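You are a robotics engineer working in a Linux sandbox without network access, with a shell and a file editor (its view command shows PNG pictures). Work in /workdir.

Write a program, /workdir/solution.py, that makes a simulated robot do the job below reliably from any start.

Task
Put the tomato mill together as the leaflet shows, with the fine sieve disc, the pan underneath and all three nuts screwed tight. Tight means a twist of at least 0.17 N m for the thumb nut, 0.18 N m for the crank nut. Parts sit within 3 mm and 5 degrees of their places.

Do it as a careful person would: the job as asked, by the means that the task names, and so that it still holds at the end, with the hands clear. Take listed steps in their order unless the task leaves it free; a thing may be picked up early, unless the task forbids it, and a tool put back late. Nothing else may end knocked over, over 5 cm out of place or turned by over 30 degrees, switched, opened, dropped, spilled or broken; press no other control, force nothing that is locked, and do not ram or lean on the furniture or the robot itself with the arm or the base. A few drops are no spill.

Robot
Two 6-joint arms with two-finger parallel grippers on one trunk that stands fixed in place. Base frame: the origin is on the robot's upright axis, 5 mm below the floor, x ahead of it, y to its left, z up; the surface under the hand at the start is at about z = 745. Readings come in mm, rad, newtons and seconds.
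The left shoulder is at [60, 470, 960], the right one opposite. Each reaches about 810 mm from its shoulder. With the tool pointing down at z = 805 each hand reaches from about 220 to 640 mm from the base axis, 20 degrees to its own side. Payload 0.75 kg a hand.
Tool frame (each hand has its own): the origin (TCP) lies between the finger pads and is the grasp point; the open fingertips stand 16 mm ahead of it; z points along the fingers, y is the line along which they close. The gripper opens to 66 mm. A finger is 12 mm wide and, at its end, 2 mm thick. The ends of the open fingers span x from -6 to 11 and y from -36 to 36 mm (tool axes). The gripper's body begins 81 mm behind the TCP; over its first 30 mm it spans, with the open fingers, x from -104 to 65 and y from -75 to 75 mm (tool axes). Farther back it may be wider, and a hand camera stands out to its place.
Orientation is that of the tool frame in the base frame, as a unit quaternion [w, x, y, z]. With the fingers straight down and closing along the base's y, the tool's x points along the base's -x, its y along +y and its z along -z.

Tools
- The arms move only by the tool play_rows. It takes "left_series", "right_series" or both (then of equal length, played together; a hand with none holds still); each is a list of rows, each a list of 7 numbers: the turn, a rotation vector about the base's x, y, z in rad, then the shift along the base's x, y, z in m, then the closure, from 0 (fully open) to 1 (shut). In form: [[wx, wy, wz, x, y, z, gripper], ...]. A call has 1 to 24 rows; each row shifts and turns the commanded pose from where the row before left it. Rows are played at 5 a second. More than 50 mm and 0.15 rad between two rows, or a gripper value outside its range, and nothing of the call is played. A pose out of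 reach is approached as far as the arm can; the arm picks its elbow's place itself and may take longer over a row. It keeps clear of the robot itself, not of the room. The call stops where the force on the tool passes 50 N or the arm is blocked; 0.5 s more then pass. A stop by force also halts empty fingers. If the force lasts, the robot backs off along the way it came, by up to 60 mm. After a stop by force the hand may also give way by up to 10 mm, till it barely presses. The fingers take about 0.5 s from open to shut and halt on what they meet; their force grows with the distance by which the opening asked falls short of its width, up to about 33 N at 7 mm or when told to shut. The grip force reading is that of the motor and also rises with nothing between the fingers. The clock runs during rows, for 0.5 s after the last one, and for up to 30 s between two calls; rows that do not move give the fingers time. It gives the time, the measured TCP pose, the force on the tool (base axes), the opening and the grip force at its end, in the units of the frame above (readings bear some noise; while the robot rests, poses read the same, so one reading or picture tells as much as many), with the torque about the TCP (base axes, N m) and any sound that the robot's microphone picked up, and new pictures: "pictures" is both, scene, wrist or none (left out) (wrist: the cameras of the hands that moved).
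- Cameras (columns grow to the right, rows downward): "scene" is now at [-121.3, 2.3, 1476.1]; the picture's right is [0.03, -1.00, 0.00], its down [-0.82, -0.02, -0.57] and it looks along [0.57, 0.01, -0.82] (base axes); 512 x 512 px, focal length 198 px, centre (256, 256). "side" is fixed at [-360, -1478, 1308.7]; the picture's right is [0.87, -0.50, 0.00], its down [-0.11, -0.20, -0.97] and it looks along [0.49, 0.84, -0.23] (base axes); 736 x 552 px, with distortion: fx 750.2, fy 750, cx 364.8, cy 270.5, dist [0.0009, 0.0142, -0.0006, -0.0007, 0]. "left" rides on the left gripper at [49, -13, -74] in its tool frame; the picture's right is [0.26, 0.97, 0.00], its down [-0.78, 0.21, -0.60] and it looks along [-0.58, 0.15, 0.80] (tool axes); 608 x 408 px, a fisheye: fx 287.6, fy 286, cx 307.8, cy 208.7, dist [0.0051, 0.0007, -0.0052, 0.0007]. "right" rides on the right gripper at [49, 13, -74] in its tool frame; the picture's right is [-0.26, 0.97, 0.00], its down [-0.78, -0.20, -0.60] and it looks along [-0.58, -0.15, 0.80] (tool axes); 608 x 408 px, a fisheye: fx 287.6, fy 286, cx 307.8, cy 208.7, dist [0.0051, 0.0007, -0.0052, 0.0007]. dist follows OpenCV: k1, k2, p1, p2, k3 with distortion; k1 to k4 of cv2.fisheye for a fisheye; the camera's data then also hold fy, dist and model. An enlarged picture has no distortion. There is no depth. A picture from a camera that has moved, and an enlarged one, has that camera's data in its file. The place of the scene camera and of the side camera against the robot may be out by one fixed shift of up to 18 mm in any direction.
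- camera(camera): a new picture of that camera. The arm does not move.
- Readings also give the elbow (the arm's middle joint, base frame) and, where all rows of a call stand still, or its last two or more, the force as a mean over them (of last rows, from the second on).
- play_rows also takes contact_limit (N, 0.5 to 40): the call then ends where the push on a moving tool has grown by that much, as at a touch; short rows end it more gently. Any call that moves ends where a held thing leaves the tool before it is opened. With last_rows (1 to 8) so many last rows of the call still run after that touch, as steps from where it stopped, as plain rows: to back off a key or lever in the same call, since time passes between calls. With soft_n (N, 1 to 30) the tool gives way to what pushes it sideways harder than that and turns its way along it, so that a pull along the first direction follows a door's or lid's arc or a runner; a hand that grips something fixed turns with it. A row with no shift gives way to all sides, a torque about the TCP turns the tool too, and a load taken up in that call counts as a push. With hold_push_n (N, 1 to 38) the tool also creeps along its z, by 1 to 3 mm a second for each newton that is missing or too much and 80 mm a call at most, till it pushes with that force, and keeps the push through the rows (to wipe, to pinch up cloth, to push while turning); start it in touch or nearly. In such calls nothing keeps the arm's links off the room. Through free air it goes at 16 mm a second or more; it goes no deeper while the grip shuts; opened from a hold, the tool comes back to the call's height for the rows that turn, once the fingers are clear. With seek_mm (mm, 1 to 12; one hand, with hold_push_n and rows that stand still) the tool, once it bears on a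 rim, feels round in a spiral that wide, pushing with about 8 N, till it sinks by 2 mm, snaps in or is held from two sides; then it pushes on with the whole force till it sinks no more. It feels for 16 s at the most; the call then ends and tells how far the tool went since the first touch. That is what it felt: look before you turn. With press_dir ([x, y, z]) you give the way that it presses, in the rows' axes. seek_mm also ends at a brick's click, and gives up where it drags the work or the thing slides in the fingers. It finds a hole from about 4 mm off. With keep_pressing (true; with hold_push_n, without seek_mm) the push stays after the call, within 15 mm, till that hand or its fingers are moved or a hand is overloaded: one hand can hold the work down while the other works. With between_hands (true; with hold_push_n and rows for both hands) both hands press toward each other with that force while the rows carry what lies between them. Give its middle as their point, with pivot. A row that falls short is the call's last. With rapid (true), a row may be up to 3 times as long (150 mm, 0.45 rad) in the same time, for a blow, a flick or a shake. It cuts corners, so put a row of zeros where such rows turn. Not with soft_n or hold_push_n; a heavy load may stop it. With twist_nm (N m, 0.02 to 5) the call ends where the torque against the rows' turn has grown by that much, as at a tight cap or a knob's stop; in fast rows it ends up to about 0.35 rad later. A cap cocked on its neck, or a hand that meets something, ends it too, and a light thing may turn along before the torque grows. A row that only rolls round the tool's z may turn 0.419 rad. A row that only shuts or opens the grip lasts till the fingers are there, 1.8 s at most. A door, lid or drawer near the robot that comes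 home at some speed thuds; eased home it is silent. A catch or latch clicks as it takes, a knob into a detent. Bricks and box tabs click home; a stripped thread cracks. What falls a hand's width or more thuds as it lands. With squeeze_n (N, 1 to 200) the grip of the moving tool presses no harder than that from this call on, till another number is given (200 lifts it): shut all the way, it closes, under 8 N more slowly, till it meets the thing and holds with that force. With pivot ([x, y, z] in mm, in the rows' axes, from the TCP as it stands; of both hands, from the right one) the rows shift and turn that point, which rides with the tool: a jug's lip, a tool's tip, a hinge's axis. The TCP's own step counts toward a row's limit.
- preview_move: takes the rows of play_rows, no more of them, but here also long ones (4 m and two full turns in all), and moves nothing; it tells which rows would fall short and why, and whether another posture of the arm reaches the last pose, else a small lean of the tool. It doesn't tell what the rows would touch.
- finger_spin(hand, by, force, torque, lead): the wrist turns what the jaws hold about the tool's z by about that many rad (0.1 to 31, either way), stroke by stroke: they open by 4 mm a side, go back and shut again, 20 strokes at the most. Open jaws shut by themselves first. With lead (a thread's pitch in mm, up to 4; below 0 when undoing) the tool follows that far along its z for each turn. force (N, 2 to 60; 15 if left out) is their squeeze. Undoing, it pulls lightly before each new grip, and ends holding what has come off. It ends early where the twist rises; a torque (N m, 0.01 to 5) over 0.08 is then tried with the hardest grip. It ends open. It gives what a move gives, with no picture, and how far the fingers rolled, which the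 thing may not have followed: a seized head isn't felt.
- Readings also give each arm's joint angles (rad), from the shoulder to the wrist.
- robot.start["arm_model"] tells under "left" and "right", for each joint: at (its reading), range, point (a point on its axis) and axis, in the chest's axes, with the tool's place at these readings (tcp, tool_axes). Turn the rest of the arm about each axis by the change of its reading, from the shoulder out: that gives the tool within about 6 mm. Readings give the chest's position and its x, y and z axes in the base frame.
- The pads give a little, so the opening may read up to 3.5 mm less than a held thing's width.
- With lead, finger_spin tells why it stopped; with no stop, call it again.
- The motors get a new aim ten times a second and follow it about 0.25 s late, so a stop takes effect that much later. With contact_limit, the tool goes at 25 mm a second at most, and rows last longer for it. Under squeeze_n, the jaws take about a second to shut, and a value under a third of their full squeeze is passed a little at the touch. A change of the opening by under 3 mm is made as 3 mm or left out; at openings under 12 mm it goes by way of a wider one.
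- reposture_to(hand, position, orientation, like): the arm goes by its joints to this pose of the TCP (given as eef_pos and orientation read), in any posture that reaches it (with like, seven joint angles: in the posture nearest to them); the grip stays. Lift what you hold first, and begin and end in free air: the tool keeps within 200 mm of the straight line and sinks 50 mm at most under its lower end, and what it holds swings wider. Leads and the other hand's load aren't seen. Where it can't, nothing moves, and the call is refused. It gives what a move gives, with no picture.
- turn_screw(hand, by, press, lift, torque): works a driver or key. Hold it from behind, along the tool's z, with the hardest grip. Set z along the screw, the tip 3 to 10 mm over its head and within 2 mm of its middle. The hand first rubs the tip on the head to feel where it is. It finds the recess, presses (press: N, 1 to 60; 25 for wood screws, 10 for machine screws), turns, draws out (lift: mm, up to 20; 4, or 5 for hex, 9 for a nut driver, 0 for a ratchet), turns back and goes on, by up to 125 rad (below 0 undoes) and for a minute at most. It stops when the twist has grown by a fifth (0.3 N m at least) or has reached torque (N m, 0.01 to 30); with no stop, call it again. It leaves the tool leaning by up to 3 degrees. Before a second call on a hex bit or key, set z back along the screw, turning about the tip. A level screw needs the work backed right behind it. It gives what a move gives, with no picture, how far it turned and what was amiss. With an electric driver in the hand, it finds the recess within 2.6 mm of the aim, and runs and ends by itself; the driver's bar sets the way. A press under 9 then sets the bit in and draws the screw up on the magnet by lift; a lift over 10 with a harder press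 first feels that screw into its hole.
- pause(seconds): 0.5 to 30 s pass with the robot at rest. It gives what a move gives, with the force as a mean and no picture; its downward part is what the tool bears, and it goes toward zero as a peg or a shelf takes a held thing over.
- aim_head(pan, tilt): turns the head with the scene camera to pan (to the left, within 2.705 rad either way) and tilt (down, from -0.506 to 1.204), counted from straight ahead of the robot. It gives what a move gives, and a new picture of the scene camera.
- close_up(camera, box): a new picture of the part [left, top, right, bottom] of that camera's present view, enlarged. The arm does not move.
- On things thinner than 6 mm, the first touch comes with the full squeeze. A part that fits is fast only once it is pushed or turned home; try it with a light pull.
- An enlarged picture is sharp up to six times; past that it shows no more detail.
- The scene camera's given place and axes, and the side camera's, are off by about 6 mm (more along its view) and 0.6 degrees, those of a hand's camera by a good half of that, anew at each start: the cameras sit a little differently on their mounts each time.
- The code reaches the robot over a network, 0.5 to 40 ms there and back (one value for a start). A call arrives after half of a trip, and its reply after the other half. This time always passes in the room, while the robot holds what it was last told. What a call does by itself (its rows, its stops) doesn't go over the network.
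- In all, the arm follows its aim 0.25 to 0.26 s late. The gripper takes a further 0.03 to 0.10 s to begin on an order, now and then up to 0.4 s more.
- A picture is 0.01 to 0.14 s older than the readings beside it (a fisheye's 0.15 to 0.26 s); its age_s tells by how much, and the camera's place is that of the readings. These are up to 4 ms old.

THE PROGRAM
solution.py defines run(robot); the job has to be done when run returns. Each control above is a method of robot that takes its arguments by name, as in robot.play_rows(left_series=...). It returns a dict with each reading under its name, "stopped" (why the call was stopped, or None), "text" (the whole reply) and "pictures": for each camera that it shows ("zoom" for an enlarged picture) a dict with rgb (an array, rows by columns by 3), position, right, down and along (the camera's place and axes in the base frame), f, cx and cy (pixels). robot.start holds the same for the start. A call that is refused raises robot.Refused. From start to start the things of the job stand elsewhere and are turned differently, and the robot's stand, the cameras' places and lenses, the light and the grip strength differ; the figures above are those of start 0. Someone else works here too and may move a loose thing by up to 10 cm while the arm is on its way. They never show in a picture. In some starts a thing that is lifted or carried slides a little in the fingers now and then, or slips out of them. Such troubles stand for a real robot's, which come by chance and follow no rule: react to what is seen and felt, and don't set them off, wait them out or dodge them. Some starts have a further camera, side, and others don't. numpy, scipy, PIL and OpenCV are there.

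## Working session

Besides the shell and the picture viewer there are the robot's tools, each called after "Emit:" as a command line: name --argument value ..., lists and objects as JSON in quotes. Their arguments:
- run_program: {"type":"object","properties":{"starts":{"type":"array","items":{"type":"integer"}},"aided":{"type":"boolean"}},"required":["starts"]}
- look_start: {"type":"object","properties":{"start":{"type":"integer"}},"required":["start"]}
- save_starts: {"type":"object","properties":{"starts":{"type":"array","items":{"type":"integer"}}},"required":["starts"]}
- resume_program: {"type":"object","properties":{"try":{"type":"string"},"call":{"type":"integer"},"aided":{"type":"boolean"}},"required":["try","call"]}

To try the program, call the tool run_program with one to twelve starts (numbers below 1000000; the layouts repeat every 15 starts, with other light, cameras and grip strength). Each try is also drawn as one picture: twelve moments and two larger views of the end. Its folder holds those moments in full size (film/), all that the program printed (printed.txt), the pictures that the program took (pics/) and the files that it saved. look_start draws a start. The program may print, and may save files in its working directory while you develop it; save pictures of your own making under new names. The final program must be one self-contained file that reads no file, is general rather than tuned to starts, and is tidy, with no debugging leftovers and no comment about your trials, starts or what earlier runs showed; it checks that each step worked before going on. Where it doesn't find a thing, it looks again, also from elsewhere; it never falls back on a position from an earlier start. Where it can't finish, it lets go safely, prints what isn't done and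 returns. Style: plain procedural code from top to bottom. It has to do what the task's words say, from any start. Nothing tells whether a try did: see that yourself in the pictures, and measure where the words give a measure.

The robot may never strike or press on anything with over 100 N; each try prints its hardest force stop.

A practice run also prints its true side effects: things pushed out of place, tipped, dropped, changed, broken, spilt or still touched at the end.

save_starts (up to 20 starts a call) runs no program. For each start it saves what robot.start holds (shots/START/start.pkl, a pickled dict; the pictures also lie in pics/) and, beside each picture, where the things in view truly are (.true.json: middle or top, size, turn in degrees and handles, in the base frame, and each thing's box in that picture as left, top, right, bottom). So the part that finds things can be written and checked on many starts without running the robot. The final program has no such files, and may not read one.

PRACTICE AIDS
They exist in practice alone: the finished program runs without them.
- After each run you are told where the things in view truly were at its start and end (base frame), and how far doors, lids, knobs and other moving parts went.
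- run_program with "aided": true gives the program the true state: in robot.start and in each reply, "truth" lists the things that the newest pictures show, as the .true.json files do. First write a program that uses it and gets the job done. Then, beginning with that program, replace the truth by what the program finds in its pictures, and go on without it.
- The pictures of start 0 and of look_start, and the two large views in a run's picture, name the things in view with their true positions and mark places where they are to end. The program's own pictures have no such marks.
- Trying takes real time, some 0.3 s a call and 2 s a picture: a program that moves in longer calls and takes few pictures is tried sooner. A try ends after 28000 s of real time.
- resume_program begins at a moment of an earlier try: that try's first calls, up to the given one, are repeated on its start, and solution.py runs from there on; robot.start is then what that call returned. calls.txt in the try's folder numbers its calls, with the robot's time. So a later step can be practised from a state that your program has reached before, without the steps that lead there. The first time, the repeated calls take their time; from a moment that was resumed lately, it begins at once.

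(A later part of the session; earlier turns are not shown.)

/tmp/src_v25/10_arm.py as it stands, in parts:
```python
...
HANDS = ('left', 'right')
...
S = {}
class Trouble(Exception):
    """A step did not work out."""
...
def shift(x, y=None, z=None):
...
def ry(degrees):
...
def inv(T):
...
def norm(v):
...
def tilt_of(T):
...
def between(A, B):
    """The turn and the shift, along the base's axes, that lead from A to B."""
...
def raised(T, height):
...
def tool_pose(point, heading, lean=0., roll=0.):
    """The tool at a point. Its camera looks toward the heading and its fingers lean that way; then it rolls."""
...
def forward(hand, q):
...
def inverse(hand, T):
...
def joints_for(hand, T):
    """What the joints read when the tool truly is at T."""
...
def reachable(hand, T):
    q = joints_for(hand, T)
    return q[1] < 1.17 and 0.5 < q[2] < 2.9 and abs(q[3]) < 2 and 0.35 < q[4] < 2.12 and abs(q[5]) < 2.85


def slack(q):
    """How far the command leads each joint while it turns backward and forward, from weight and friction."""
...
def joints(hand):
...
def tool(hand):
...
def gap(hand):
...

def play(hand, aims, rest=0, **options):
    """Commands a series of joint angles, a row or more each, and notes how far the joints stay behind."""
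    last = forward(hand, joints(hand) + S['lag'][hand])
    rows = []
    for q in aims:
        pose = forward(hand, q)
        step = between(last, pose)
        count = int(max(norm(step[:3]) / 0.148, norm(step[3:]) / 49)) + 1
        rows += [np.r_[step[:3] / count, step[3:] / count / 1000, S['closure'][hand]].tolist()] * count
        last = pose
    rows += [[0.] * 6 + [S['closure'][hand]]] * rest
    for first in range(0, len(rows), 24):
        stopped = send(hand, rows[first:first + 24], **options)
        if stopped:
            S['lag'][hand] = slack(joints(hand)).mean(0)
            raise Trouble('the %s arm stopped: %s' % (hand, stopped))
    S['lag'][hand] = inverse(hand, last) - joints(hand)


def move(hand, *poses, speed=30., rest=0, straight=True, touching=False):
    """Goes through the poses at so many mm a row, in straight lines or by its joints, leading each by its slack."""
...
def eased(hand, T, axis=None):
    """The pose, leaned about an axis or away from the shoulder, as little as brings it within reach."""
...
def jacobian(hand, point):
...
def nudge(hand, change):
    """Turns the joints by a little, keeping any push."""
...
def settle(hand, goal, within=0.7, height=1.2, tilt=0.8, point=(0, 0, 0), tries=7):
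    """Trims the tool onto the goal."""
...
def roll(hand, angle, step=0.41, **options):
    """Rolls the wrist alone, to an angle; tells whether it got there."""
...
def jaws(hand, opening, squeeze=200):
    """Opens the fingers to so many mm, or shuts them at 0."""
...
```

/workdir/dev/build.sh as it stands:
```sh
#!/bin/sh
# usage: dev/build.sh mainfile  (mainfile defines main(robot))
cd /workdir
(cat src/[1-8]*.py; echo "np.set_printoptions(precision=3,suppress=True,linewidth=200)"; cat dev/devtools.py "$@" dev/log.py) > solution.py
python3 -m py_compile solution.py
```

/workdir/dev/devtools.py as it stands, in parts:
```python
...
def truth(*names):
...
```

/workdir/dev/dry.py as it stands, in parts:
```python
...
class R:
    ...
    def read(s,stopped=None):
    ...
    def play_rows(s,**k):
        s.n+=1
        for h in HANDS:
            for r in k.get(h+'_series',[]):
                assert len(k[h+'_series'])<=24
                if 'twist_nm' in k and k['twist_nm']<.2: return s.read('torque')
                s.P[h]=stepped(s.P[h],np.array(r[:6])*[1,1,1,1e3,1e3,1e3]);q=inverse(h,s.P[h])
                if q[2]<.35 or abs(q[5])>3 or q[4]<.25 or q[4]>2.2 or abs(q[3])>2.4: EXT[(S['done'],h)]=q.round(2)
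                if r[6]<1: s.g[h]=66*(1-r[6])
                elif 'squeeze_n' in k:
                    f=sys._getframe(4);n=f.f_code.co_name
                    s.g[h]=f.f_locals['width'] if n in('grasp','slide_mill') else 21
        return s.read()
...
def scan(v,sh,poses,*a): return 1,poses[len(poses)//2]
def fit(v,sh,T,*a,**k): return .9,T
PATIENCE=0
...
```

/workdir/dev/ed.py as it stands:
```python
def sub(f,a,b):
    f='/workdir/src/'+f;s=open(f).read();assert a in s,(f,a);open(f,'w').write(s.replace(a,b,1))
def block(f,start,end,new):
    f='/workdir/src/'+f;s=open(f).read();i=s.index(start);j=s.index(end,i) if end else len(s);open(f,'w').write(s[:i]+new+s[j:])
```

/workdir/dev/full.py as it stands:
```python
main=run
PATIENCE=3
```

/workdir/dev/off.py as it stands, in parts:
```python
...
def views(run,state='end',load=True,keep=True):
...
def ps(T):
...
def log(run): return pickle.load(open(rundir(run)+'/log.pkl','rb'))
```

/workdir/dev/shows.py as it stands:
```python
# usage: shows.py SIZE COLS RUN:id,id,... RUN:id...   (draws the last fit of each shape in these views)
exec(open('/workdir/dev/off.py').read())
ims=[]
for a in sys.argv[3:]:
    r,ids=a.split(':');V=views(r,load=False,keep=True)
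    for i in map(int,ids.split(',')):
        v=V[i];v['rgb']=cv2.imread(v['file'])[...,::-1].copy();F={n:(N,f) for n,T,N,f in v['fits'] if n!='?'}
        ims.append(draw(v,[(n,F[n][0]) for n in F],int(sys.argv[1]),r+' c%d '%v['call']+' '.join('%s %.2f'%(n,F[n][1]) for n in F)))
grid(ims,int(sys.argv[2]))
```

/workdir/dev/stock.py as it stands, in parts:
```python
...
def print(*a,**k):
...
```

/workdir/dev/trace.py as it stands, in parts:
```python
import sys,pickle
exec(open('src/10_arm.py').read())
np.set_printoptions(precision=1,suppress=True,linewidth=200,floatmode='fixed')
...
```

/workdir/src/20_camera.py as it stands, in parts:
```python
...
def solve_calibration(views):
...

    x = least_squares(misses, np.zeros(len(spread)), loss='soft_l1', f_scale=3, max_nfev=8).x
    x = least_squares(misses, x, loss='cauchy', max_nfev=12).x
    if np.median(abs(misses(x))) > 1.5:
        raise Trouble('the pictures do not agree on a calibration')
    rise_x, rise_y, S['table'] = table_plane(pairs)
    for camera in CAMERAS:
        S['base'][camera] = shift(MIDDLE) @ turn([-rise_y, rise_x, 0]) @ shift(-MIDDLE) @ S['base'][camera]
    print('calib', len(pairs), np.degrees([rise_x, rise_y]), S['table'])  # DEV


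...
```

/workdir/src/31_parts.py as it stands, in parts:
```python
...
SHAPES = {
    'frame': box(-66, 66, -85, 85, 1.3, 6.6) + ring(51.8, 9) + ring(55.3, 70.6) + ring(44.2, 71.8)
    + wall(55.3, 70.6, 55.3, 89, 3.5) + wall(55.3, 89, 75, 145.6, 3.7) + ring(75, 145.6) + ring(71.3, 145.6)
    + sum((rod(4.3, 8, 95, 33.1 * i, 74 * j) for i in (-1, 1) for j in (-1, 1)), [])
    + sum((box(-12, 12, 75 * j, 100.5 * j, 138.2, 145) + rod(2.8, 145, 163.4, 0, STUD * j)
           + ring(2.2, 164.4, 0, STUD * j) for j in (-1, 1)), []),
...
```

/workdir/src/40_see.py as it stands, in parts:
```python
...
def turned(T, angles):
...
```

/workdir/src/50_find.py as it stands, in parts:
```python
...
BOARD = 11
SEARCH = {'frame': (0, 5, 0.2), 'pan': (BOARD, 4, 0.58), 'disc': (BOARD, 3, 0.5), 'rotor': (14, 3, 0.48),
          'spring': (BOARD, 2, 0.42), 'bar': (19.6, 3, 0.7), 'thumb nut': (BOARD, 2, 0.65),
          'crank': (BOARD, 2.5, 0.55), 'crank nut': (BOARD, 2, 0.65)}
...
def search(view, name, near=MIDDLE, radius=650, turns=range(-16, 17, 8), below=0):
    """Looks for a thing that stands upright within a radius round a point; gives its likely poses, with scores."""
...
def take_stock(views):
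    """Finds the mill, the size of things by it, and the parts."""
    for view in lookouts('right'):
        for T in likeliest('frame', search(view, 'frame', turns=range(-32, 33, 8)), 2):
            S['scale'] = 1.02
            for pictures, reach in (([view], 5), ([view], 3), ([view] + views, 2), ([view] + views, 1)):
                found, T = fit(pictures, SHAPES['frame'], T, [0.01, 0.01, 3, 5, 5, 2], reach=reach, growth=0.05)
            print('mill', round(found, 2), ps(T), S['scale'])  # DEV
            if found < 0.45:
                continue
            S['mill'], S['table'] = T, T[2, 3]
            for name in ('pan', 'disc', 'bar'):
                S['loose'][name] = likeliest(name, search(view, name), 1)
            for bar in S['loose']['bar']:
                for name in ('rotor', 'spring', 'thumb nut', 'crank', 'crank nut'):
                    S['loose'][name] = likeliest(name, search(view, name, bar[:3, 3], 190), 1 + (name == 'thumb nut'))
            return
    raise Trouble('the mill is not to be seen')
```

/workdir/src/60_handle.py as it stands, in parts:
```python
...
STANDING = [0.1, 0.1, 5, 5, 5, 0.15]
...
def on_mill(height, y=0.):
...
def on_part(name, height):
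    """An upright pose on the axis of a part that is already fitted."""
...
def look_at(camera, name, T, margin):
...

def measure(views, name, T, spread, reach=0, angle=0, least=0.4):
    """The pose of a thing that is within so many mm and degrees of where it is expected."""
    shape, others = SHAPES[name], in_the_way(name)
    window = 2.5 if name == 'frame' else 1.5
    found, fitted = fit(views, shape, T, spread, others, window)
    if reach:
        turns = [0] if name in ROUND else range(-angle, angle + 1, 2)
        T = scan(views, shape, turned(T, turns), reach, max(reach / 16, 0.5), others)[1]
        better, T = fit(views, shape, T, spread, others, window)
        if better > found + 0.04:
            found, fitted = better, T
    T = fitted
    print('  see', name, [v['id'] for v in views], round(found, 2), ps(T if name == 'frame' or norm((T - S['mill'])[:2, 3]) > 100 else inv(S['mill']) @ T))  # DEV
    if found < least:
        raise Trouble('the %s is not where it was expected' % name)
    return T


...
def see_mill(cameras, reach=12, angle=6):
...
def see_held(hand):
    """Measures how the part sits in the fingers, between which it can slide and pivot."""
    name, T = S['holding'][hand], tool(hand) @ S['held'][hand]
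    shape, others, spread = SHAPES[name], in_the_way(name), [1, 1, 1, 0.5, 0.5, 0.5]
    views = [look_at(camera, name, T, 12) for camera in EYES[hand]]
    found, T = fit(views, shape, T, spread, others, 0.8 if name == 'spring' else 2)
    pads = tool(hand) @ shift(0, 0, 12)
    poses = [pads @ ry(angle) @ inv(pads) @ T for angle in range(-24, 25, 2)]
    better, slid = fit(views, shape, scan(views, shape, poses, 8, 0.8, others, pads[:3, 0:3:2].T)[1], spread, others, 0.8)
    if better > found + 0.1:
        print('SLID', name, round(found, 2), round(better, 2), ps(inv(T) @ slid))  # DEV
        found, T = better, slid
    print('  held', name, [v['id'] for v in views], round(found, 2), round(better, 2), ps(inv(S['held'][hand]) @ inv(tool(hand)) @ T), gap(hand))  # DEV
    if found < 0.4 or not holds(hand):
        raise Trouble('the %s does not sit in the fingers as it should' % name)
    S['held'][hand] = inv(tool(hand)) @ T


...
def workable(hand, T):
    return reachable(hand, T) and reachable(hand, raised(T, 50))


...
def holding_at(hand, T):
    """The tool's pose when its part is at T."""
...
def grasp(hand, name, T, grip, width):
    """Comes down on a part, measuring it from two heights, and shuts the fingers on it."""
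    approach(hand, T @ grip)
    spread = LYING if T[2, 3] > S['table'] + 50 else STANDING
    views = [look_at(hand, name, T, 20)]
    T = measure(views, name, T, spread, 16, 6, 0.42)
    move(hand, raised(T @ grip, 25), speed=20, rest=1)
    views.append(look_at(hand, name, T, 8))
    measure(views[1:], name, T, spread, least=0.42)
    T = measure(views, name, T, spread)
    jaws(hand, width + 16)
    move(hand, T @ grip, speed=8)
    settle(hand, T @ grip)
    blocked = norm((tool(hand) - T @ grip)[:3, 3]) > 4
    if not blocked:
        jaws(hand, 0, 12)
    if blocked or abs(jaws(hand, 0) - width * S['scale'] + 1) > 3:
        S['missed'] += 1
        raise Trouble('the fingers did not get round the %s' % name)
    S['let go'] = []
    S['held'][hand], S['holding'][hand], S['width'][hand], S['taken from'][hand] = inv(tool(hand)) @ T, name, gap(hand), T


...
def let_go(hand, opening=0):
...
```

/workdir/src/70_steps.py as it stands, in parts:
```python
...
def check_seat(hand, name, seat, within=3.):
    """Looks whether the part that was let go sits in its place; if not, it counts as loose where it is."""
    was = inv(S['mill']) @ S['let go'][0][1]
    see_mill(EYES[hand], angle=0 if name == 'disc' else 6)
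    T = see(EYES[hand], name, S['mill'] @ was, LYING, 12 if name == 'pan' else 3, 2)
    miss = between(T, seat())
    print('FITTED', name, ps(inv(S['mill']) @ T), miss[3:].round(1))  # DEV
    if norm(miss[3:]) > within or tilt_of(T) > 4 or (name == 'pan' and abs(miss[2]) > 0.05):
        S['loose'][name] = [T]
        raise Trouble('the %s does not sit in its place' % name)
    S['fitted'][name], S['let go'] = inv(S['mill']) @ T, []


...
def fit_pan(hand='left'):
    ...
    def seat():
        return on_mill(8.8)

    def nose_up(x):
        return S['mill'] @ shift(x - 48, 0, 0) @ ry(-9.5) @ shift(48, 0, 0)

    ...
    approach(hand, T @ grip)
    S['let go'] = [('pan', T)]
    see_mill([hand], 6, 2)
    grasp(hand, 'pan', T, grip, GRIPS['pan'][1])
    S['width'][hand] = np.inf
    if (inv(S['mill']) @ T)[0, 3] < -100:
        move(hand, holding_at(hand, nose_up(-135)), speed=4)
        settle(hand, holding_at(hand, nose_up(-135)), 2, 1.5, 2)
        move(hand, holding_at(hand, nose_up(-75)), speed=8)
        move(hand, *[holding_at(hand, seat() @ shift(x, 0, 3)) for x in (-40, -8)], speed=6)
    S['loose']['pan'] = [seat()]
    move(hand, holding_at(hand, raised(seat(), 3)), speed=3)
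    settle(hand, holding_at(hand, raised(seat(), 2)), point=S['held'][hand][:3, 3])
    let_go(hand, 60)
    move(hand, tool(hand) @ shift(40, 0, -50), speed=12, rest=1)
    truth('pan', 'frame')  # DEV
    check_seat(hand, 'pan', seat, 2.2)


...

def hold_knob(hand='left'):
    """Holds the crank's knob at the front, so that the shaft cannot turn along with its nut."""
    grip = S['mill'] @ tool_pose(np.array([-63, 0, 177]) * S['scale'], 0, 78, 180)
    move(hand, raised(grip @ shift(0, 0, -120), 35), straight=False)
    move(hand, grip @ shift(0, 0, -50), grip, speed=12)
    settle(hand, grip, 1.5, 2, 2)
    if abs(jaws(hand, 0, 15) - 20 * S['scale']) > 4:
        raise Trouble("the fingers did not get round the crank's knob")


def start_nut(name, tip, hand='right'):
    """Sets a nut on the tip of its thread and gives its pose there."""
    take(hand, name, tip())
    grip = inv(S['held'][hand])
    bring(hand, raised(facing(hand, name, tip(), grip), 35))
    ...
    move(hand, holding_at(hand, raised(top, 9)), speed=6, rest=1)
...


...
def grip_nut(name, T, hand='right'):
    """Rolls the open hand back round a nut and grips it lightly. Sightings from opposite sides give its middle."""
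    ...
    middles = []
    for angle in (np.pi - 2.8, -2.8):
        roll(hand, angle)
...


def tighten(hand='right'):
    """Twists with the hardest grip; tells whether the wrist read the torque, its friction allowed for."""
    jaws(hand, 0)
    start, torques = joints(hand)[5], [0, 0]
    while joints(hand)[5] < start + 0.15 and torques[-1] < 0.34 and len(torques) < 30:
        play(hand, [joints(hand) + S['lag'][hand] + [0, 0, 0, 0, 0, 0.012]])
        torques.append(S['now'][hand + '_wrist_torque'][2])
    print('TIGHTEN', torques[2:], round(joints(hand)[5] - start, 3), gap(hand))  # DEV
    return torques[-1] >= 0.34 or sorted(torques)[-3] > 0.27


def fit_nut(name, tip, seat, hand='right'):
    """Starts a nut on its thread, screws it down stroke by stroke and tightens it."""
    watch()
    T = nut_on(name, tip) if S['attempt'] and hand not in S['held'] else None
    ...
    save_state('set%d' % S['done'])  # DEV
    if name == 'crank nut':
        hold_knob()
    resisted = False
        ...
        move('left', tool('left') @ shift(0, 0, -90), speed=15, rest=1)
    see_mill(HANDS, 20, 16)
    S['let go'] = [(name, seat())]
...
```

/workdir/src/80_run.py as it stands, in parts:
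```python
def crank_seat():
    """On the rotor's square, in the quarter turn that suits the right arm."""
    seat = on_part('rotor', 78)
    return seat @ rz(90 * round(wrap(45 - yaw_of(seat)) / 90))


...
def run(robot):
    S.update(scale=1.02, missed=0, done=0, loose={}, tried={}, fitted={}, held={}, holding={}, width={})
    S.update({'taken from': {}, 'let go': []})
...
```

```bash
cd /workdir && for s in 9 10 13 12; do n=$(grep "see pan \[.*,.*yaw -[89][0-9]\." runs/026_start$s/out.txt | tail -1 | cut -d' ' -f1); echo $s; python3 dev/trace.py runs/026_start$s left $((n+2)) $((n+11)) | sed 's/dc.*dq \[[^]]*\]//; s/q12 \[[^]]*\]//'; done; python3 dev/shows.py 400 4 26_8:61,62,63 26_9:47
```

```text
9
172 4  [270.2 233.7 780.0]  F [1.2, -1.8, 4.1] -0.12 32.0 
173 1  [270.1 233.6 779.6]  F [1.3, -1.2, 4.2] -0.12 32.0 
174 1  [270.6 234.1 779.5]  F [-0.9, -0.5, 1.7] 0.07 32.0 
175 2  [270.0 235.9 778.8]  F [-0.4, 1.0, 3.8] -0.11 17.2 
176 2  [270.2 235.5 778.6]  F [-1.4, 2.4, 5.4] -0.02 16.8 
177 5  [269.3 230.2 766.4]  F [0.3, 0.3, 5.5] 0.0 16.8 
178 8  [272.5 171.1 766.0]  F [-3.8, 5.0, 4.9] -0.05 16.8 
179 14  [274.6 100.2 788.5]  F [-4.7, 5.1, 0.8] 0.04 16.8 
180 3  [274.3  94.3 786.7]  F [-4.8, 7.6, 1.0] 0.1 16.8 
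181 1  [274.6  92.9 786.6]  F [-3.8, 5.4, 1.7] -0.04 16.8 
10
140 4  [286.1 217.4 781.3]  F [1.0, -0.7, 4.7] -0.16 32.0 
141 1  [286.2 217.6 780.2]  F [0.8, -0.7, 4.4] -0.14 32.0 
142 2  [286.7 218.9 779.8]  F [1.0, -0.7, 3.7] -0.15 16.8 
143 2  [286.6 218.8 779.8]  F [2.9, -1.1, 2.9] -0.15 16.8 
144 5  [283.3 213.6 766.8]  F [1.6, -0.9, 2.7] -0.11 16.8 
145 8  [282.2 154.3 767.9]  F [-4.6, 4.7, 2.4] -0.11 16.8 
146 14  [285.4  82.5 791.2]  F [-4.7, 7.3, 1.8] 0.1 16.8 
147 4  [283.2  74.5 790.0]  F [-4.5, 8.4, 0.3] 0.08 16.8 
148 1  [284.8  72.0 791.4]  F [-5.4, 7.4, 0.5] 0.11 16.8 
149 1  [284.0  73.2 789.9]  F [6.2, -9.1, -6.2] -0.04 16.8 
13
208 4  [266.0 239.5 790.5]  F [1.3, -1.1, 4.3] -0.18 31.4 
209 2  [267.4 240.2 789.6]  F [2.9, -2.3, 1.6] -0.17 17.4 
210 2  [267.2 240.2 789.5]  F [1.4, -0.9, 2.2] 0.01 17.1 
211 5  [272.2 235.0 777.3]  F [0.8, -1.5, 2.2] 0.01 17.1 
212 8  [281.0 175.9 776.5]  F [-3.7, 5.7, 3.2] 0.09 17.1 
213 15  [281.3 102.5 800.2]  F [-5.1, 8.4, 2.3] 0.1 17.1 
214 4  [282.0  93.6 798.8]  F [-5.6, 7.0, 0.7] 0.01 17.1 
215 1  [282.0  93.1 798.8]  F [5.7, -9.3, -6.8] -0.16 17.1 
216 1  [282.3  93.3 799.0]  F [3.4, -5.7, -8.0] 0.1 17.1 
217 1  [282.3  93.6 799.4]  F [3.3, -6.4, -8.2] -0.01 17.1 
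12
215 4  [307.0 216.4 790.7]  F [1.5, -0.9, 4.3] -0.15 32.0 
216 1  [306.9 216.4 790.5]  F [1.4, -1.8, 4.0] -0.16 32.0 
217 1  [306.8 217.1 790.1]  F [-0.2, 0.3, 2.8] 0.1 32.0 
218 2  [306.9 218.4 789.3]  F [2.3, -1.3, 4.0] -0.2 17.5 
219 2  [307.0 218.6 788.9]  F [-3.0, 0.9, 2.3] 0.01 17.3 
220 5  [304.8 218.5 776.6]  F [2.6, -0.4, 5.9] -0.21 17.3 
221 8  [304.2 160.8 775.7]  F [-5.3, 6.3, 4.1] 0.19 17.3 
222 15  [295.7  87.1 796.8]  F [-4.7, 6.6, 1.1] 0.15 17.3 
223 3  [295.1  81.3 796.1]  F [-5.8, 8.2, -0.5] 0.15 17.3 
224 1  [295.0  79.7 797.0]  F [-5.4, 7.4, -0.1] 0.01 17.3 
```

View /tmp/m.png

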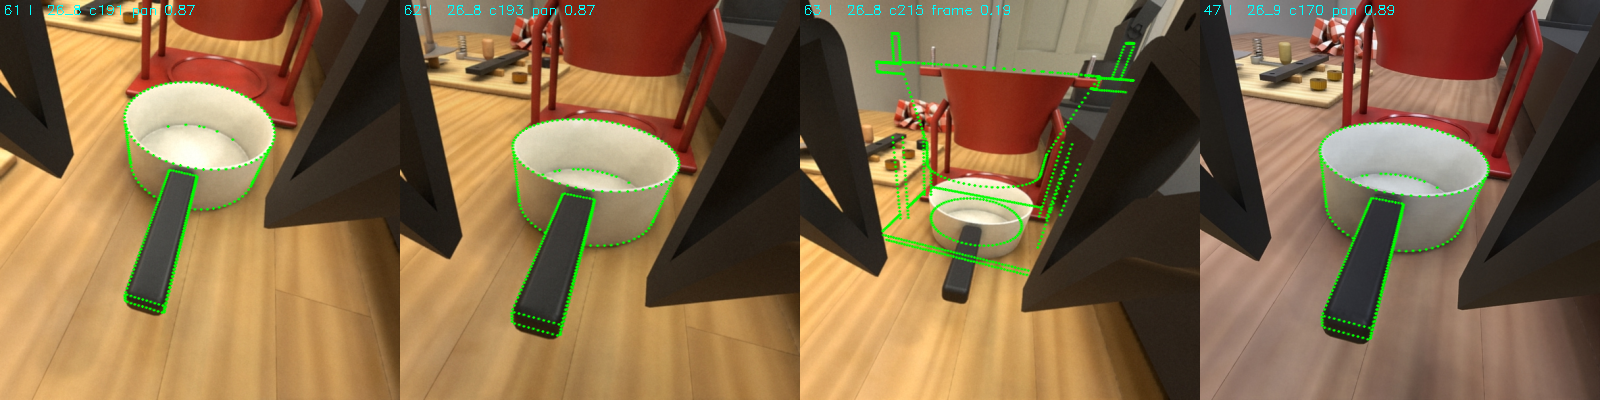

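```bash
cd /workdir
cat > dev/nuts.py <<'E'
import sys,re
for r in sys.argv[1:]:
    a,b=r.split('_');L=open('/workdir/runs/%03d_start%s/out.txt'%(int(a),b)).read().split('\n');o='';last='';on=False
    for l in L:
        if 'held thumb' in l: on=True
        if not on: continue
        m=re.search(r'see (thumb|crank) nut .*?\] ([\d.]+) \[(\S+) (\S+) (\S+)',l)
        if m: last='%s,%s f%s'%(round(float(m[3])),round(float(m[4])),m[2][1:])
        if '  left' in l: o+=' (%s %s)'%(l.split()[2],last)
        elif 'TIGHTEN' in l:
            t=eval(l[l.index('['):l.index(']')+1]);o+=' T@%s:%.2f/%s'%(l.split()[0],max(t),l.split()[-2])
        elif 'lowered' in l or 'Trying' in l or 'nut on' in l: o+='\n'+re.sub(r'\s+',' ',l)[:70]
        elif 'see frame' in l: o+=' M'+re.sub(r' [\d.]+ yaw','',l[l.rindex('['):l.index(' tilt')])+']'
    print(r,o)
E
python3 dev/nuts.py 26_13 26_10 26_9
```

```text
26_13  M[290.2 -27.8 -84.1]
520 lowered 0.3 [0.2 0.2] 2 (7.7 -1,-89 f.83) (6.8 -2,-89 f.78) (6.0 -1,-90 f.84) (5.2 0,-90 f.83) (4.3 0,-90 f.86) (3.4 0,-90 f.85) (2.5 1,-90 f.8) (1.6 2,-90 f.83) (0.8 2,-90 f.89) (0.5 2,-90 f.81) T@697:0.29/0.154 (0.4 2,-90 f.87) T@729:0.21/0.16 (0.4 3,-91 f.85) T@760:0.14/0.161 (0.4 3,-90 f.9) T@792:0.16/0.154 (0.4 3,-90 f.86) T@825:0.15/0.165 (0.4 3,-91 f.88) T@852:0.15/0.151 (0.4 3,-90 f.81) T@883:0.16/0.151 (0.4 4,-91 f.87) T@915:0.19/0.15 (0.4 4,-91 f.82) T@943:0.17/0.169 (0.4 4,-91 f.83) T@975:0.14/0.162 (0.5 3,-91 f.84) T@1007:0.15/0.154
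1009 Trying again, as the thumb nut does not come tight. M[288.7 -30.2 -82.1] M[289.1 -30.4 -82.6] M[288.7 -30.0 -82.2]
1033 nut on 0.86 [-0.1 -89.5 157.4 yaw -0.0 tilt -0.0 0.0] (0.8 -2,-89 f.79) (0.7 -1,-89 f.78) T@1078:0.11/0.157 (0.7 -1,-89 f.78) T@1107:0.18/0.158 (0.8 -1,-89 f.82) T@1139:0.19/0.153 (0.8 -1,-89 f.75) T@1171:0.12/0.161 (0.8 -1,-89 f.77) T@1203:0.19/0.156 (0.8 -1,-89 f.76) T@1233:0.15/0.156 (0.8 0,-89 f.8) T@1265:0.15/0.16 (0.8 -1,-89 f.78) T@1294:0.15/0.153 (0.8 0,-89 f.8) T@1326:0.22/0.161 (0.8 0,-90 f.8) T@1357:0.16/0.163 (0.8 -1,-90 f.8) T@1387:0.13/0.156 (0.8 0,-89 f.71) T@1420:0.21/0.153
1428 Trying again, as the thumb nut is not where it was expected. M[285.0 -17.1 -90.6] M[284.5 -17.6 -90.5] M[285.0 -16.8 -90.7]
1451 nut on 0.86 [0.3 -89.4 157.3 yaw -0.0 tilt -0.0 -0.0] (0.6 -1,-89 f.83) (0.8 0,-89 f.82) T@1496:0.27/0.168 (0.8 -1,-89 f.82) T@1528:0.33/0.157 M[285.2 -16.6 -90.5] M[285.3 -16.9 -90.5] M[285.4 -17.2 -90.5]
1576 lowered -0.3 [0.1 0.7] 2 (7.6 -1,90 f.71) (6.8 0,89 f.76) (5.9 0,90 f.66) (5.1 1,90 f.67) (4.2 1,90 f.75) (3.3 4,90 f.66) (2.2 6,90 f.69) (1.7 10,89 f.79) (0.7 13,89 f.7) (0.5 14,89 f.81) T@1755:0.14/0.154 (0.5 15,89 f.82) T@1788:0.25/0.17 (0.5 15,89 f.87) T@1820:0.22/0.156 (0.4 14,89 f.72) T@1848:0.26/0.163 (0.5 16,89 f.74) T@1880:0.26/0.155 (0.3 17,89 f.72) T@1911:0.31/0.153 M[285.3 -25.0 -96.1] M[285.2 -24.9 -96.2] M[285.2 -25.5 -96.4]
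1970 lowered 0.2 [0.4 0.3] 2 M[285.2 -25.5 -96.4] M[285.2 -25.2 -96.2] M[285.2 -25.1 -96.2] M[285.2 -25.1 -96.2]
2036 lowered 1.9 [-0.6 0.1] 4 (6.8 -2,0 f.71) (6.0 -2,0 f.7) (5.2 -1,0 f.7) (4.3 -1,0 f.74) (3.7 -1,1 f.76) (2.5 -1,0 f.77) (1.7 -2,0 f.73) (0.9 -2,1 f.79) (0.2 -3,0 f.68) (0.2 -3,2 f.65) T@2215:0.22/0.15 (-0.2 -2,1 f.68) T@2238:0.34/0.021 M[285.3 -25.7 -96.3] M[285.4 -25.9 -96.2]
26_10  M[283.0 -39.9 -90.2]
430 lowered 0.3 [ 0.3 -0.7] 2 (6.6 -3,-87 f.86) (5.5 -3,-87 f.77) (4.8 -2,-88 f.88) (3.9 0,-88 f.76) (3.0 -1,-88 f.87) (2.0 2,-88 f.88) (1.3 4,-88 f.87) (0.4 5,-89 f.9) (0.3 4,-89 f.9) T@590:0.29/0.157 (0.2 7,-85 f.88) T@620:0.36/0.111 M[286.2 -28.4 -75.4]
626 Trying again, as the frame is not where it was expected. M[302.7 -8.3 -91.3] M[244.9 -121.4 -147.5] M[244.6 -120.8 -147.8] M[285.5 -42.9 -93.6] M[285.8 -42.8 -93.6] M[285.7 -43.3 -93.4] M[285.6 -42.9 -93.5]
672 nut on 0.9 [0.5 -88.1 154.5 yaw -0.0 tilt -0.0 -0.0] (0.5 -1,-88 f.91) (0.3 0,-88 f.91) T@721:0.25/0.153 (0.3 -1,-88 f.9) T@743:0.36/0.011 M[284.4 -53.0 -101.1] M[284.4 -52.8 -101.0] M[284.2 -52.9 -100.9]
760 Trying again, as the right arm cannot reach there.
763 Trying again, as the right arm cannot reach there.
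766 Trying again, as the right arm cannot reach there.
769 Trying again, as the right arm cannot reach there.
26_9  M[282.1 -27.9 -87.5]
457 lowered 0.3 [-0.5 0.4] 2 (6.9 0,-89 f.92) (6.1 0,-89 f.94) (5.3 0,-88 f.94) (4.4 2,-89 f.94) (3.5 3,-90 f.94) (2.7 4,-90 f.86) (1.9 4,-90 f.84) (0.9 9,-92 f.85) (0.4 10,-92 f.89) T@609:0.34/0.105 M[278.7 -32.6 -83.9] M[278.7 -32.1 -84.1] M[279.0 -32.7 -84.1]
661 lowered 0.7 [-0.1 -0.2] 2 (7.0 -1,89 f.82) (6.2 3,89 f.93) (5.4 3,89 f.91) (4.4 4,89 f.89) (3.6 8,89 f.89) (2.7 10,89 f.95) (1.9 12,90 f.93) (1.1 13,90 f.91) (0.4 14,90 f.94) T@820:0.36/0.096 M[281.7 -39.2 -88.8] M[281.7 -39.1 -88.9] M[281.7 -39.7 -89.1]
878 lowered 1.4 [-0.3 0.3] 4 M[281.8 -39.8 -89.1] M[281.7 -39.9 -89.1] M[281.7 -39.8 -89.0] M[281.7 -39.8 -89.0]
953 lowered 0.9 [ 0.1 -0.7] 2 (5.8 -2,0 f.87) (5.1 -2,0 f.8) (4.1 -2,-1 f.86) (3.3 -2,-1 f.87) (2.4 -2,-1 f.87) (1.5 -2,-1 f.87) (0.7 -2,-1 f.9) (0.1 -3,-1 f.84) (-0.2 -3,0 f.74) T@1109:0.10/0.153 (-0.7 -2,1 f.85) T@1142:0.34/0.141 M[281.4 -39.1 -89.1] M[281.4 -39.0 -89.1]
```

```bash
cd /workdir && cat > dev/tq.py <<'E'
exec(open('/workdir/dev/off.py').read())
r,a,b=sys.argv[1],int(sys.argv[2]),int(sys.argv[3]);h='right'
views(r,load=False);L=log(r);T0=None;off=int(sys.argv[4]) if len(sys.argv)>4 else 0
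for i in range(a-off,min(b+1-off,len(L))):
    n,kw,rr=L[i]
    if h+'_series' not in kw: continue
    S['now']=rr;T=tool(h)
    if T0 is None: T0=T
    print(i+off,len(kw[h+'_series']),kw.get('squeeze_n',''),'q5 %.3f'%joints(h)[5],(T-T0)[:3,3].round(1).tolist(),'F',np.round(rr[h+'_ft_force']).astype(int).tolist(),rr[h+'_wrist_torque'][2],'g',rr[h+'_finger_gap'],rr[h+'_gripper_force'],(rr['stopped'] or '')[:16])
E
python3 dev/tq.py 26_13 660 731
```

```text
660 1  q5 -2.808 [0.0, 0.0, 0.0] F [-3, -10, -1] -0.02 g 42.3 0.1 
661 1  q5 -2.810 [-0.1, 0.1, 0.0] F [-3, -7, 0] 0.01 g 42.3 0.1 
662 1  q5 -2.807 [0.3, 0.3, 0.0] F [-2, -4, 3] -0.03 g 42.3 0.0 
663 1  q5 -2.808 [1.8, -0.9, -0.9] F [-3, -5, 0] 0.03 g 42.3 0.0 
664 1  q5 -2.809 [1.6, -1.3, -0.9] F [-3, -9, -1] 0.06 g 42.3 0.1 
665 2 14 q5 -2.799 [0.8, -0.5, -0.4] F [-1, -3, 0] -0.04 g 23.5 12.4 
666 1  q5 -2.799 [0.8, -0.5, -0.4] F [-3, -8, 2] 0.0 g 23.5 12.9 
667 24  q5 -1.325 [1.8, -0.9, -0.8] F [-2, -4, -1] -0.15 g 23.0 13.1 stopped in row 1
668 1  q5 -1.329 [1.8, -0.9, -0.8] F [-1, -3, -1] -0.09 g 23.0 13.3 
669 2 200 q5 -1.330 [2.1, -1.0, -0.8] F [-1, -4, -1] -0.02 g 35.0 0.0 
670 2 200 q5 -1.330 [2.6, -1.0, -0.8] F [0, -4, -1] -0.03 g 42.0 0.0 
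671 5  q5 0.316 [1.6, 0.2, -1.6] F [2, 7, 1] 0.04 g 42.0 0.0 
674 8  q5 -2.807 [2.2, -1.2, -1.7] F [1, 4, 1] 0.05 g 42.0 0.0 
677 1  q5 -2.812 [1.7, -0.5, -1.8] F [0, -3, -3] 0.0 g 42.0 0.0 
678 1  q5 -2.806 [1.5, -0.5, -1.8] F [2, 1, -2] 0.01 g 42.0 0.1 
679 1  q5 -2.797 [2.0, 0.0, -0.4] F [-2, -5, -4] 0.02 g 42.0 0.0 
680 1  q5 -2.797 [1.1, 0.4, -0.5] F [0, 0, -2] 0.0 g 42.0 0.1 
681 2 14 q5 -2.806 [1.1, 0.2, -0.5] F [0, -2, 0] -0.02 g 23.2 12.8 
682 2 200 q5 -2.808 [1.1, 0.2, -0.5] F [0, -2, -1] 0.04 g 22.7 26.8 
683 1  q5 -2.808 [1.1, 0.2, -0.5] F [0, 0, 0] 0.04 g 22.7 26.6 
684 1  q5 -2.795 [1.1, 0.2, -0.5] F [0, -1, 0] 0.11 g 22.7 26.9 
685 1  q5 -2.779 [1.1, 0.2, -0.5] F [1, 1, 1] 0.14 g 22.7 26.7 
686 1  q5 -2.774 [1.1, 0.2, -0.5] F [2, 1, 0] 0.15 g 22.7 26.4 
687 1  q5 -2.758 [1.1, 0.2, -0.5] F [2, 1, 0] 0.17 g 22.7 26.9 
688 1  q5 -2.754 [1.1, 0.2, -0.5] F [0, -2, -1] 0.24 g 22.7 26.8 
689 1  q5 -2.734 [1.1, 0.2, -0.5] F [0, 1, 0] 0.16 g 22.7 26.8 
690 1  q5 -2.725 [1.1, 0.2, -0.5] F [2, 2, 0] 0.2 g 22.7 26.9 
691 1  q5 -2.723 [1.1, 0.2, -0.5] F [0, -3, -1] 0.2 g 22.7 26.3 
692 1  q5 -2.707 [1.1, 0.2, -0.5] F [1, 1, 0] 0.17 g 22.7 27.2 
693 1  q5 -2.695 [1.1, 0.2, -0.5] F [2, 0, 0] 0.24 g 22.7 26.9 
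694 1  q5 -2.688 [1.1, 0.2, -0.5] F [-1, -4, 0] 0.25 g 22.7 26.6 
695 1  q5 -2.678 [1.1, 0.3, -0.5] F [0, -1, 0] 0.29 g 22.7 26.9 
696 1  q5 -2.663 [1.1, 0.2, -0.5] F [2, -1, 0] 0.24 g 22.7 26.2 
697 1  q5 -2.654 [1.1, 0.2, -0.5] F [1, -2, 0] 0.27 g 22.7 26.8 
698 1  q5 -2.650 [1.2, 0.2, -0.5] F [-1, -4, 0] 0.24 g 22.7 26.6 
699 24  q5 -2.505 [2.1, 0.5, -0.3] F [2, 5, 0] -0.11 g 22.7 26.3 stopped in row 3
700 1  q5 -2.507 [2.1, 0.5, -0.3] F [1, 4, 1] -0.13 g 22.7 26.9 
701 2 200 q5 -2.517 [1.6, 0.6, -0.3] F [-1, 0, 0] 0.01 g 34.7 0.0 
702 2 200 q5 -2.515 [1.9, 0.5, -0.3] F [2, 3, 1] -0.01 g 41.7 0.0 
703 7  q5 0.321 [1.7, -0.2, -4.9] F [1, 0, -4] -0.01 g 41.7 0.1 
706 8  q5 -2.801 [1.6, -1.3, -1.5] F [0, -2, -2] -0.03 g 41.7 0.2 
709 1  q5 -2.827 [-0.7, -1.5, -3.2] F [5, 11, -1] 0.05 g 41.7 0.1 
710 1  q5 -2.826 [0.2, -2.3, -2.9] F [1, 4, -5] -0.03 g 41.7 0.0 
711 1  q5 -2.828 [0.8, -1.6, -1.0] F [1, 2, -6] 0.08 g 41.7 0.0 
712 1  q5 -2.821 [1.1, -1.7, -0.8] F [2, 6, -4] -0.02 g 41.7 0.1 
713 1  q5 -2.819 [1.2, -1.5, -0.6] F [1, 1, -4] -0.02 g 41.7 0.1 
714 2 14 q5 -2.815 [0.7, -1.3, -0.3] F [-2, -3, -2] 0.03 g 23.5 12.6 
715 2 200 q5 -2.815 [0.7, -1.3, -0.3] F [0, 0, -2] -0.01 g 23.2 26.9 
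716 1  q5 -2.812 [0.8, -1.3, -0.3] F [0, 1, 0] 0.15 g 23.2 27.1 
717 1  q5 -2.806 [0.7, -1.3, -0.3] F [-1, -4, -3] 0.21 g 23.2 27.5 
718 1  q5 -2.792 [0.8, -1.3, -0.2] F [0, 0, -1] 0.14 g 23.2 27.2 
719 1  q5 -2.783 [0.8, -1.2, -0.2] F [0, -2, -2] 0.15 g 23.2 26.6 
720 1  q5 -2.773 [0.8, -1.3, -0.2] F [1, 4, 0] 0.16 g 23.0 26.7 
721 1  q5 -2.762 [0.8, -1.3, -0.2] F [3, 4, 1] 0.15 g 23.0 27.0 
722 1  q5 -2.737 [0.8, -1.3, -0.2] F [2, 7, 0] 0.07 g 23.0 26.7 
723 1  q5 -2.729 [0.8, -1.2, -0.2] F [2, 4, 0] 0.11 g 23.0 26.9 
724 1  q5 -2.713 [0.8, -1.3, -0.2] F [2, 3, -1] 0.13 g 23.0 26.4 
725 1  q5 -2.705 [0.8, -1.3, -0.2] F [1, 4, -1] 0.09 g 23.0 26.5 
726 1  q5 -2.685 [0.8, -1.2, -0.2] F [2, 6, 0] 0.06 g 23.0 25.9 
727 1  q5 -2.681 [0.8, -1.2, -0.2] F [0, 1, 0] 0.11 g 23.0 25.9 
728 1  q5 -2.667 [0.8, -1.2, -0.2] F [1, 2, -1] 0.01 g 22.7 25.8 
729 1  q5 -2.655 [0.8, -1.2, -0.1] F [0, -1, -2] 0.1 g 22.7 25.7 
730 1  q5 -2.653 [0.9, -1.2, -0.1] F [0, -3, -1] 0.05 g 22.7 25.5 
731 24  q5 -2.579 [1.3, -0.8, 0.0] F [0, 1, 0] -0.13 g 22.7 25.9 stopped in row 3
```

```bash
cd /workdir
cat > /tmp/e3.py <<'E'
exec(open('/workdir/dev/ed.py').read())
sub('10_arm.py',"0.35 < q[4] < 2.12 and abs(q[5]) < 2.85","0.35 < q[4] < 2.12 and abs(q[5]) < 3")
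sub('60_handle.py',"    return reachable(hand, T) and reachable(hand, raised(T, 50))","    return reachable(hand, T) and reachable(hand, raised(T, 50)) and abs(joints_for(hand, T)[5]) < 2.8")
block('10_arm.py',"def play(","    rows += [[0.] * 6",'''def play(hand, aims, rest=0, **options):
    """Commands a series of joint angles, a row or more each, and notes how far the joints stay behind.
    A stretched arm's shoulder goes slowly, or its effort would read as a force on the tool."""
    last = forward(hand, joints(hand) + S['lag'][hand])
    rows = []
    for q in aims:
        pose, before = forward(hand, q), inverse(hand, last)
        step = between(last, pose)
        strain = abs(q[1] - before[1]) / max(min(q[2], before[2]) ** 3, 1) * min(1 + S['stops'] / 2, 3)
        count = int(max(norm(step[:3]) / 0.148, norm(step[3:]) / 49, strain / 0.018)) + 1
        rows += [np.r_[step[:3] / count, step[3:] / count / 1000, S['closure'][hand]].tolist()] * count
        last = pose
''')
sub('10_arm.py',"""            S['lag'][hand] = slack(joints(hand)).mean(0)
            raise""","""            S['lag'][hand] = slack(joints(hand)).mean(0)
            S['stops'] += 'force' in stopped
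            raise""")
sub('80_run.py',"missed=0,","missed=0, stops=0,")
sub('60_handle.py',"def measure(views, name, T, spread, reach=0, angle=0, least=0.4):","def measure(views, name, T, spread, reach=0, angle=0, least=0.4, levels=()):")
sub('60_handle.py','of where it is expected."""','of where it is expected, or on other levels there."""')
sub('60_handle.py',"""        T = scan(views, shape, turned(T, turns), reach,""","""        poses = turned(T, turns)
        poses += [raised(pose, z - T[2, 3]) for pose in poses for z in levels if abs(z - T[2, 3]) > 2]
        T = scan(views, shape, poses, reach,""")
sub('60_handle.py',"""    T = measure(views, name, T, spread, 16, 6, 0.42)""","""    levels = [S['table'] + z * S['scale'] for z in {0, BOARD, SEARCH[name][0]} if spread is STANDING]
    T = measure(views, name, T, spread, 16, 6, 0.42, levels)""")
sub('70_steps.py',"on_mill(8.8)","on_mill(9.6)")
sub('70_steps.py',"check_seat(hand, 'pan', seat, 2.2)","check_seat(hand, 'pan', seat, 1.8)")
sub('70_steps.py',"""    def nose_up(x):
        return S['mill'] @ shift(x - 48, 0, 0) @ ry(-9.5) @ shift(48, 0, 0)""","""    def nose_up(x, angle=9.5):
        return S['mill'] @ shift(x - 48, 0, 0) @ ry(-angle) @ shift(48, 0, 0)""")
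block('70_steps.py',"        move(hand, holding_at(hand, nose_up(-75))","    let_go(hand, 60)","""        view = look_at(hand, 'pan', nose_up(-135), 10)
        score, tipped = scan([view], SHAPES['pan'], [nose_up(-135, angle) for angle in range(15)], 5, 1)
        print('  tipped', view['id'], round(score, 2), ps(inv(S['mill']) @ tipped), gap(hand))  # DEV
        truth('catch pan')  # DEV
        if tilt_of(tipped) < 5.5:
            S['loose']['pan'] = [nose_up(-135, 0)]
            raise Trouble("the pan's nose did not come up")
        move(hand, holding_at(hand, nose_up(-75)), speed=8)
        move(hand, *[holding_at(hand, seat() @ shift(x, 0, 2)) for x in (-40, -8)], speed=6)
    S['loose']['pan'] = [seat()]
    move(hand, holding_at(hand, raised(seat(), 2)), speed=3)
    settle(hand, holding_at(hand, raised(seat(), 1)), height=2, point=S['held'][hand][:3, 3])
""")
sub('80_run.py',"on_part('rotor', 78)","on_part('rotor', 79)")
block('70_steps.py',"def hold_knob","def start_nut",'''def hold_back(name, hand='left'):
    """Keeps the work from turning along with a nut: holds the crank's knob, or presses on the mill's rim."""
    grip = S['mill'] @ tool_pose(np.array([-63, 0, 177 if name == 'crank nut' else 168]) * S['scale'], 0, 78, 180)
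    move(hand, raised(grip @ shift(0, 0, -120), 35), straight=False)
    move(hand, grip @ shift(0, 0, -50), grip, speed=12)
    settle(hand, grip, 1.5, 2, 2)
    if name != 'crank nut':
        move(hand, raised(grip, -35), speed=4, touching=True)
        print('  pressed', ps(inv(S['mill']) @ tool(hand)), S['now']['left_ft_force'])  # DEV
    elif abs(jaws(hand, 0, 15) - 20 * S['scale']) > 4:
        raise Trouble("the fingers did not get round the crank's knob")


''')
sub('70_steps.py',"(np.pi - 2.8, -2.8)","(np.pi - 2.75, -2.75)")
block('70_steps.py',"def tighten","def fit_nut",'''def tighten(hand='right'):
    """Twists with the hardest grip, till the wrist reads ample torque or the fingers have slid round the nut.
    Gives the torque that was kept up."""
    jaws(hand, 0)
    start, torques = joints(hand)[5], [0, 0]
    while joints(hand)[5] < start + 0.5 and min(torques[-2:]) < 0.3 and torques[-1] < 0.37 and len(torques) < 45:
        play(hand, [joints(hand) + S['lag'][hand] + [0, 0, 0, 0, 0, 0.012 if torques[-1] > 0.15 else 0.02]])
        torques.append(S['now'][hand + '_wrist_torque'][2])
    print('  TIGHTEN', torques[2:], round(joints(hand)[5] - start, 3), gap(hand))  # DEV
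    print('TIGHT', sorted(torques)[-3:], round(joints(hand)[5] - start, 2))  # DEV
    return max(sorted(torques)[-2], torques[-1] - 0.07)


''')
block('70_steps.py',"    if name == 'crank nut':\n        hold_knob()","    see_mill(HANDS, 20, 16)",'''    hold_back(name)
    resisted, wanted = False, 0.28
    for _ in range(20):
        T = grip_nut(name, T)
        left = (T - seat())[2, 3]
        print('  left', round(left, 1), gap(hand), gap('left'))  # DEV
        if resisted and left < 2:
            if tighten() >= wanted:
                break
            resisted, wanted = False, max(wanted - 0.03, 0.22)
        else:
            nudge(hand, -inv(jacobian(hand, (0, 0, 0)))[:, 5] * [0, 1, 1, 0, 0, 0])
            resisted = not roll(hand, 2.8, 0.3 if left > 2.2 else 0.12, twist_nm=0.08) or left < 0.8
            T = raised(T, 0 if resisted else -0.9)
    else:
        raise Trouble('the %s does not come tight' % name)
    let_go(hand, 50)
    move(hand, eased(hand, raised(tool(hand), 40)), speed=12)
    let_go('left', 66)
    move('left', raised(tool('left'), 10), raised(tool('left') @ shift(0, 0, -90), 10), speed=15, rest=1)
''')
E
python3 /tmp/e3.py; sed -i 's/if r\[6\]<1: s.g/if r[6]<1: s.g/; s/^def look(c,p,r): return {.id.:0}/def look(c,p,r): return {"id":0}/' dev/dry.py; python3 dev/dry.py 0 4 5 7 12
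```

```text
0 85 ['Trying again, as the pan does not sit in its place.'] {}
4 88 ['Trying again, as the pan does not sit in its place.'] {}
5 86 ['Trying again, as the pan does not sit in its place.'] {}
7 87 ['Trying again, as the pan does not sit in its place.'] {}
12 90 ['Trying again, as the pan does not sit in its place.'] {}
```

```bash
cd /workdir && sed -i "s/^def fit(v,sh,T,\*a,\*\*k): return .9,T/def fit(v,sh,T,*a,**k): return .9,(raised(T,-1.5) if sh is SHAPES['pan'] and norm((T-S['mill'])[:2,3])<5 else T)/" dev/dry.py; python3 dev/dry.py 0 4 5 7 12
```

```text
0 527 ['Trying again, as the thumb nut does not come tight.'] {}
4 529 ['Trying again, as the thumb nut does not come tight.'] {}
5 524 ['Trying again, as the thumb nut does not come tight.'] {}
7 534 ['Trying again, as the thumb nut does not come tight.'] {}
12 532 ['Trying again, as the thumb nut does not come tight.'] {}
```

```bash
cd /workdir && cat > /tmp/e4.py <<'E'
exec(open('/workdir/dev/ed.py').read())
block('70_steps.py',"    resisted, wanted = False, 0.28","    else:\n        raise Trouble('the %s does not come tight",'''    resisted, left, wanted = False, np.inf, 0.28
    for _ in range(20):
        T = grip_nut(name, T)
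        before, left = left, (T - seat())[2, 3]
        resisted = resisted or left > before - 0.3
        print('  left', round(left, 1), gap(hand), gap('left'))  # DEV
        if resisted and left < 1.5:
            torque = tighten()
            if torque >= wanted:
                break
            if torque > 0.17:
                wanted = max(wanted - 0.03, 0.22)
                continue
        firm = resisted and left >= 1.5
        if resisted:
            jaws(hand, 0, 200 if firm else 14)
        nudge(hand, -inv(jacobian(hand, (0, 0, 0)))[:, 5] * [0, 1, 1, 0, 0, 0])
        resisted = not roll(hand, 2.8, 0.3 if left > 2.2 else 0.12, twist_nm=0.16 if firm else 0.08)
        T = raised(T, 0 if resisted else -0.9)
''')
E
python3 /tmp/e4.py; sed -i "s/k\['twist_nm'\]<.2:/k['twist_nm']<.2 and sys._getframe(4).f_locals.get('left',9)<1.2:/" dev/dry.py; python3 dev/dry.py 0 4 5 7 12
```

```text
0 754 [] {}
4 756 [] {}
5 751 [] {}
7 760 [] {}
12 759 [] {}
```

```bash
cd /workdir && sed -i "s/print('FITTED'/print('  FITTED'/; s/print('SLID'/print('  SLID'/" src/*.py && sed -i "s/print('calib'/print('  calib'/; s/print('mill'/print('  mill'/" src/*.py && dev/build.sh dev/full.py
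```

```text
(no output)
```

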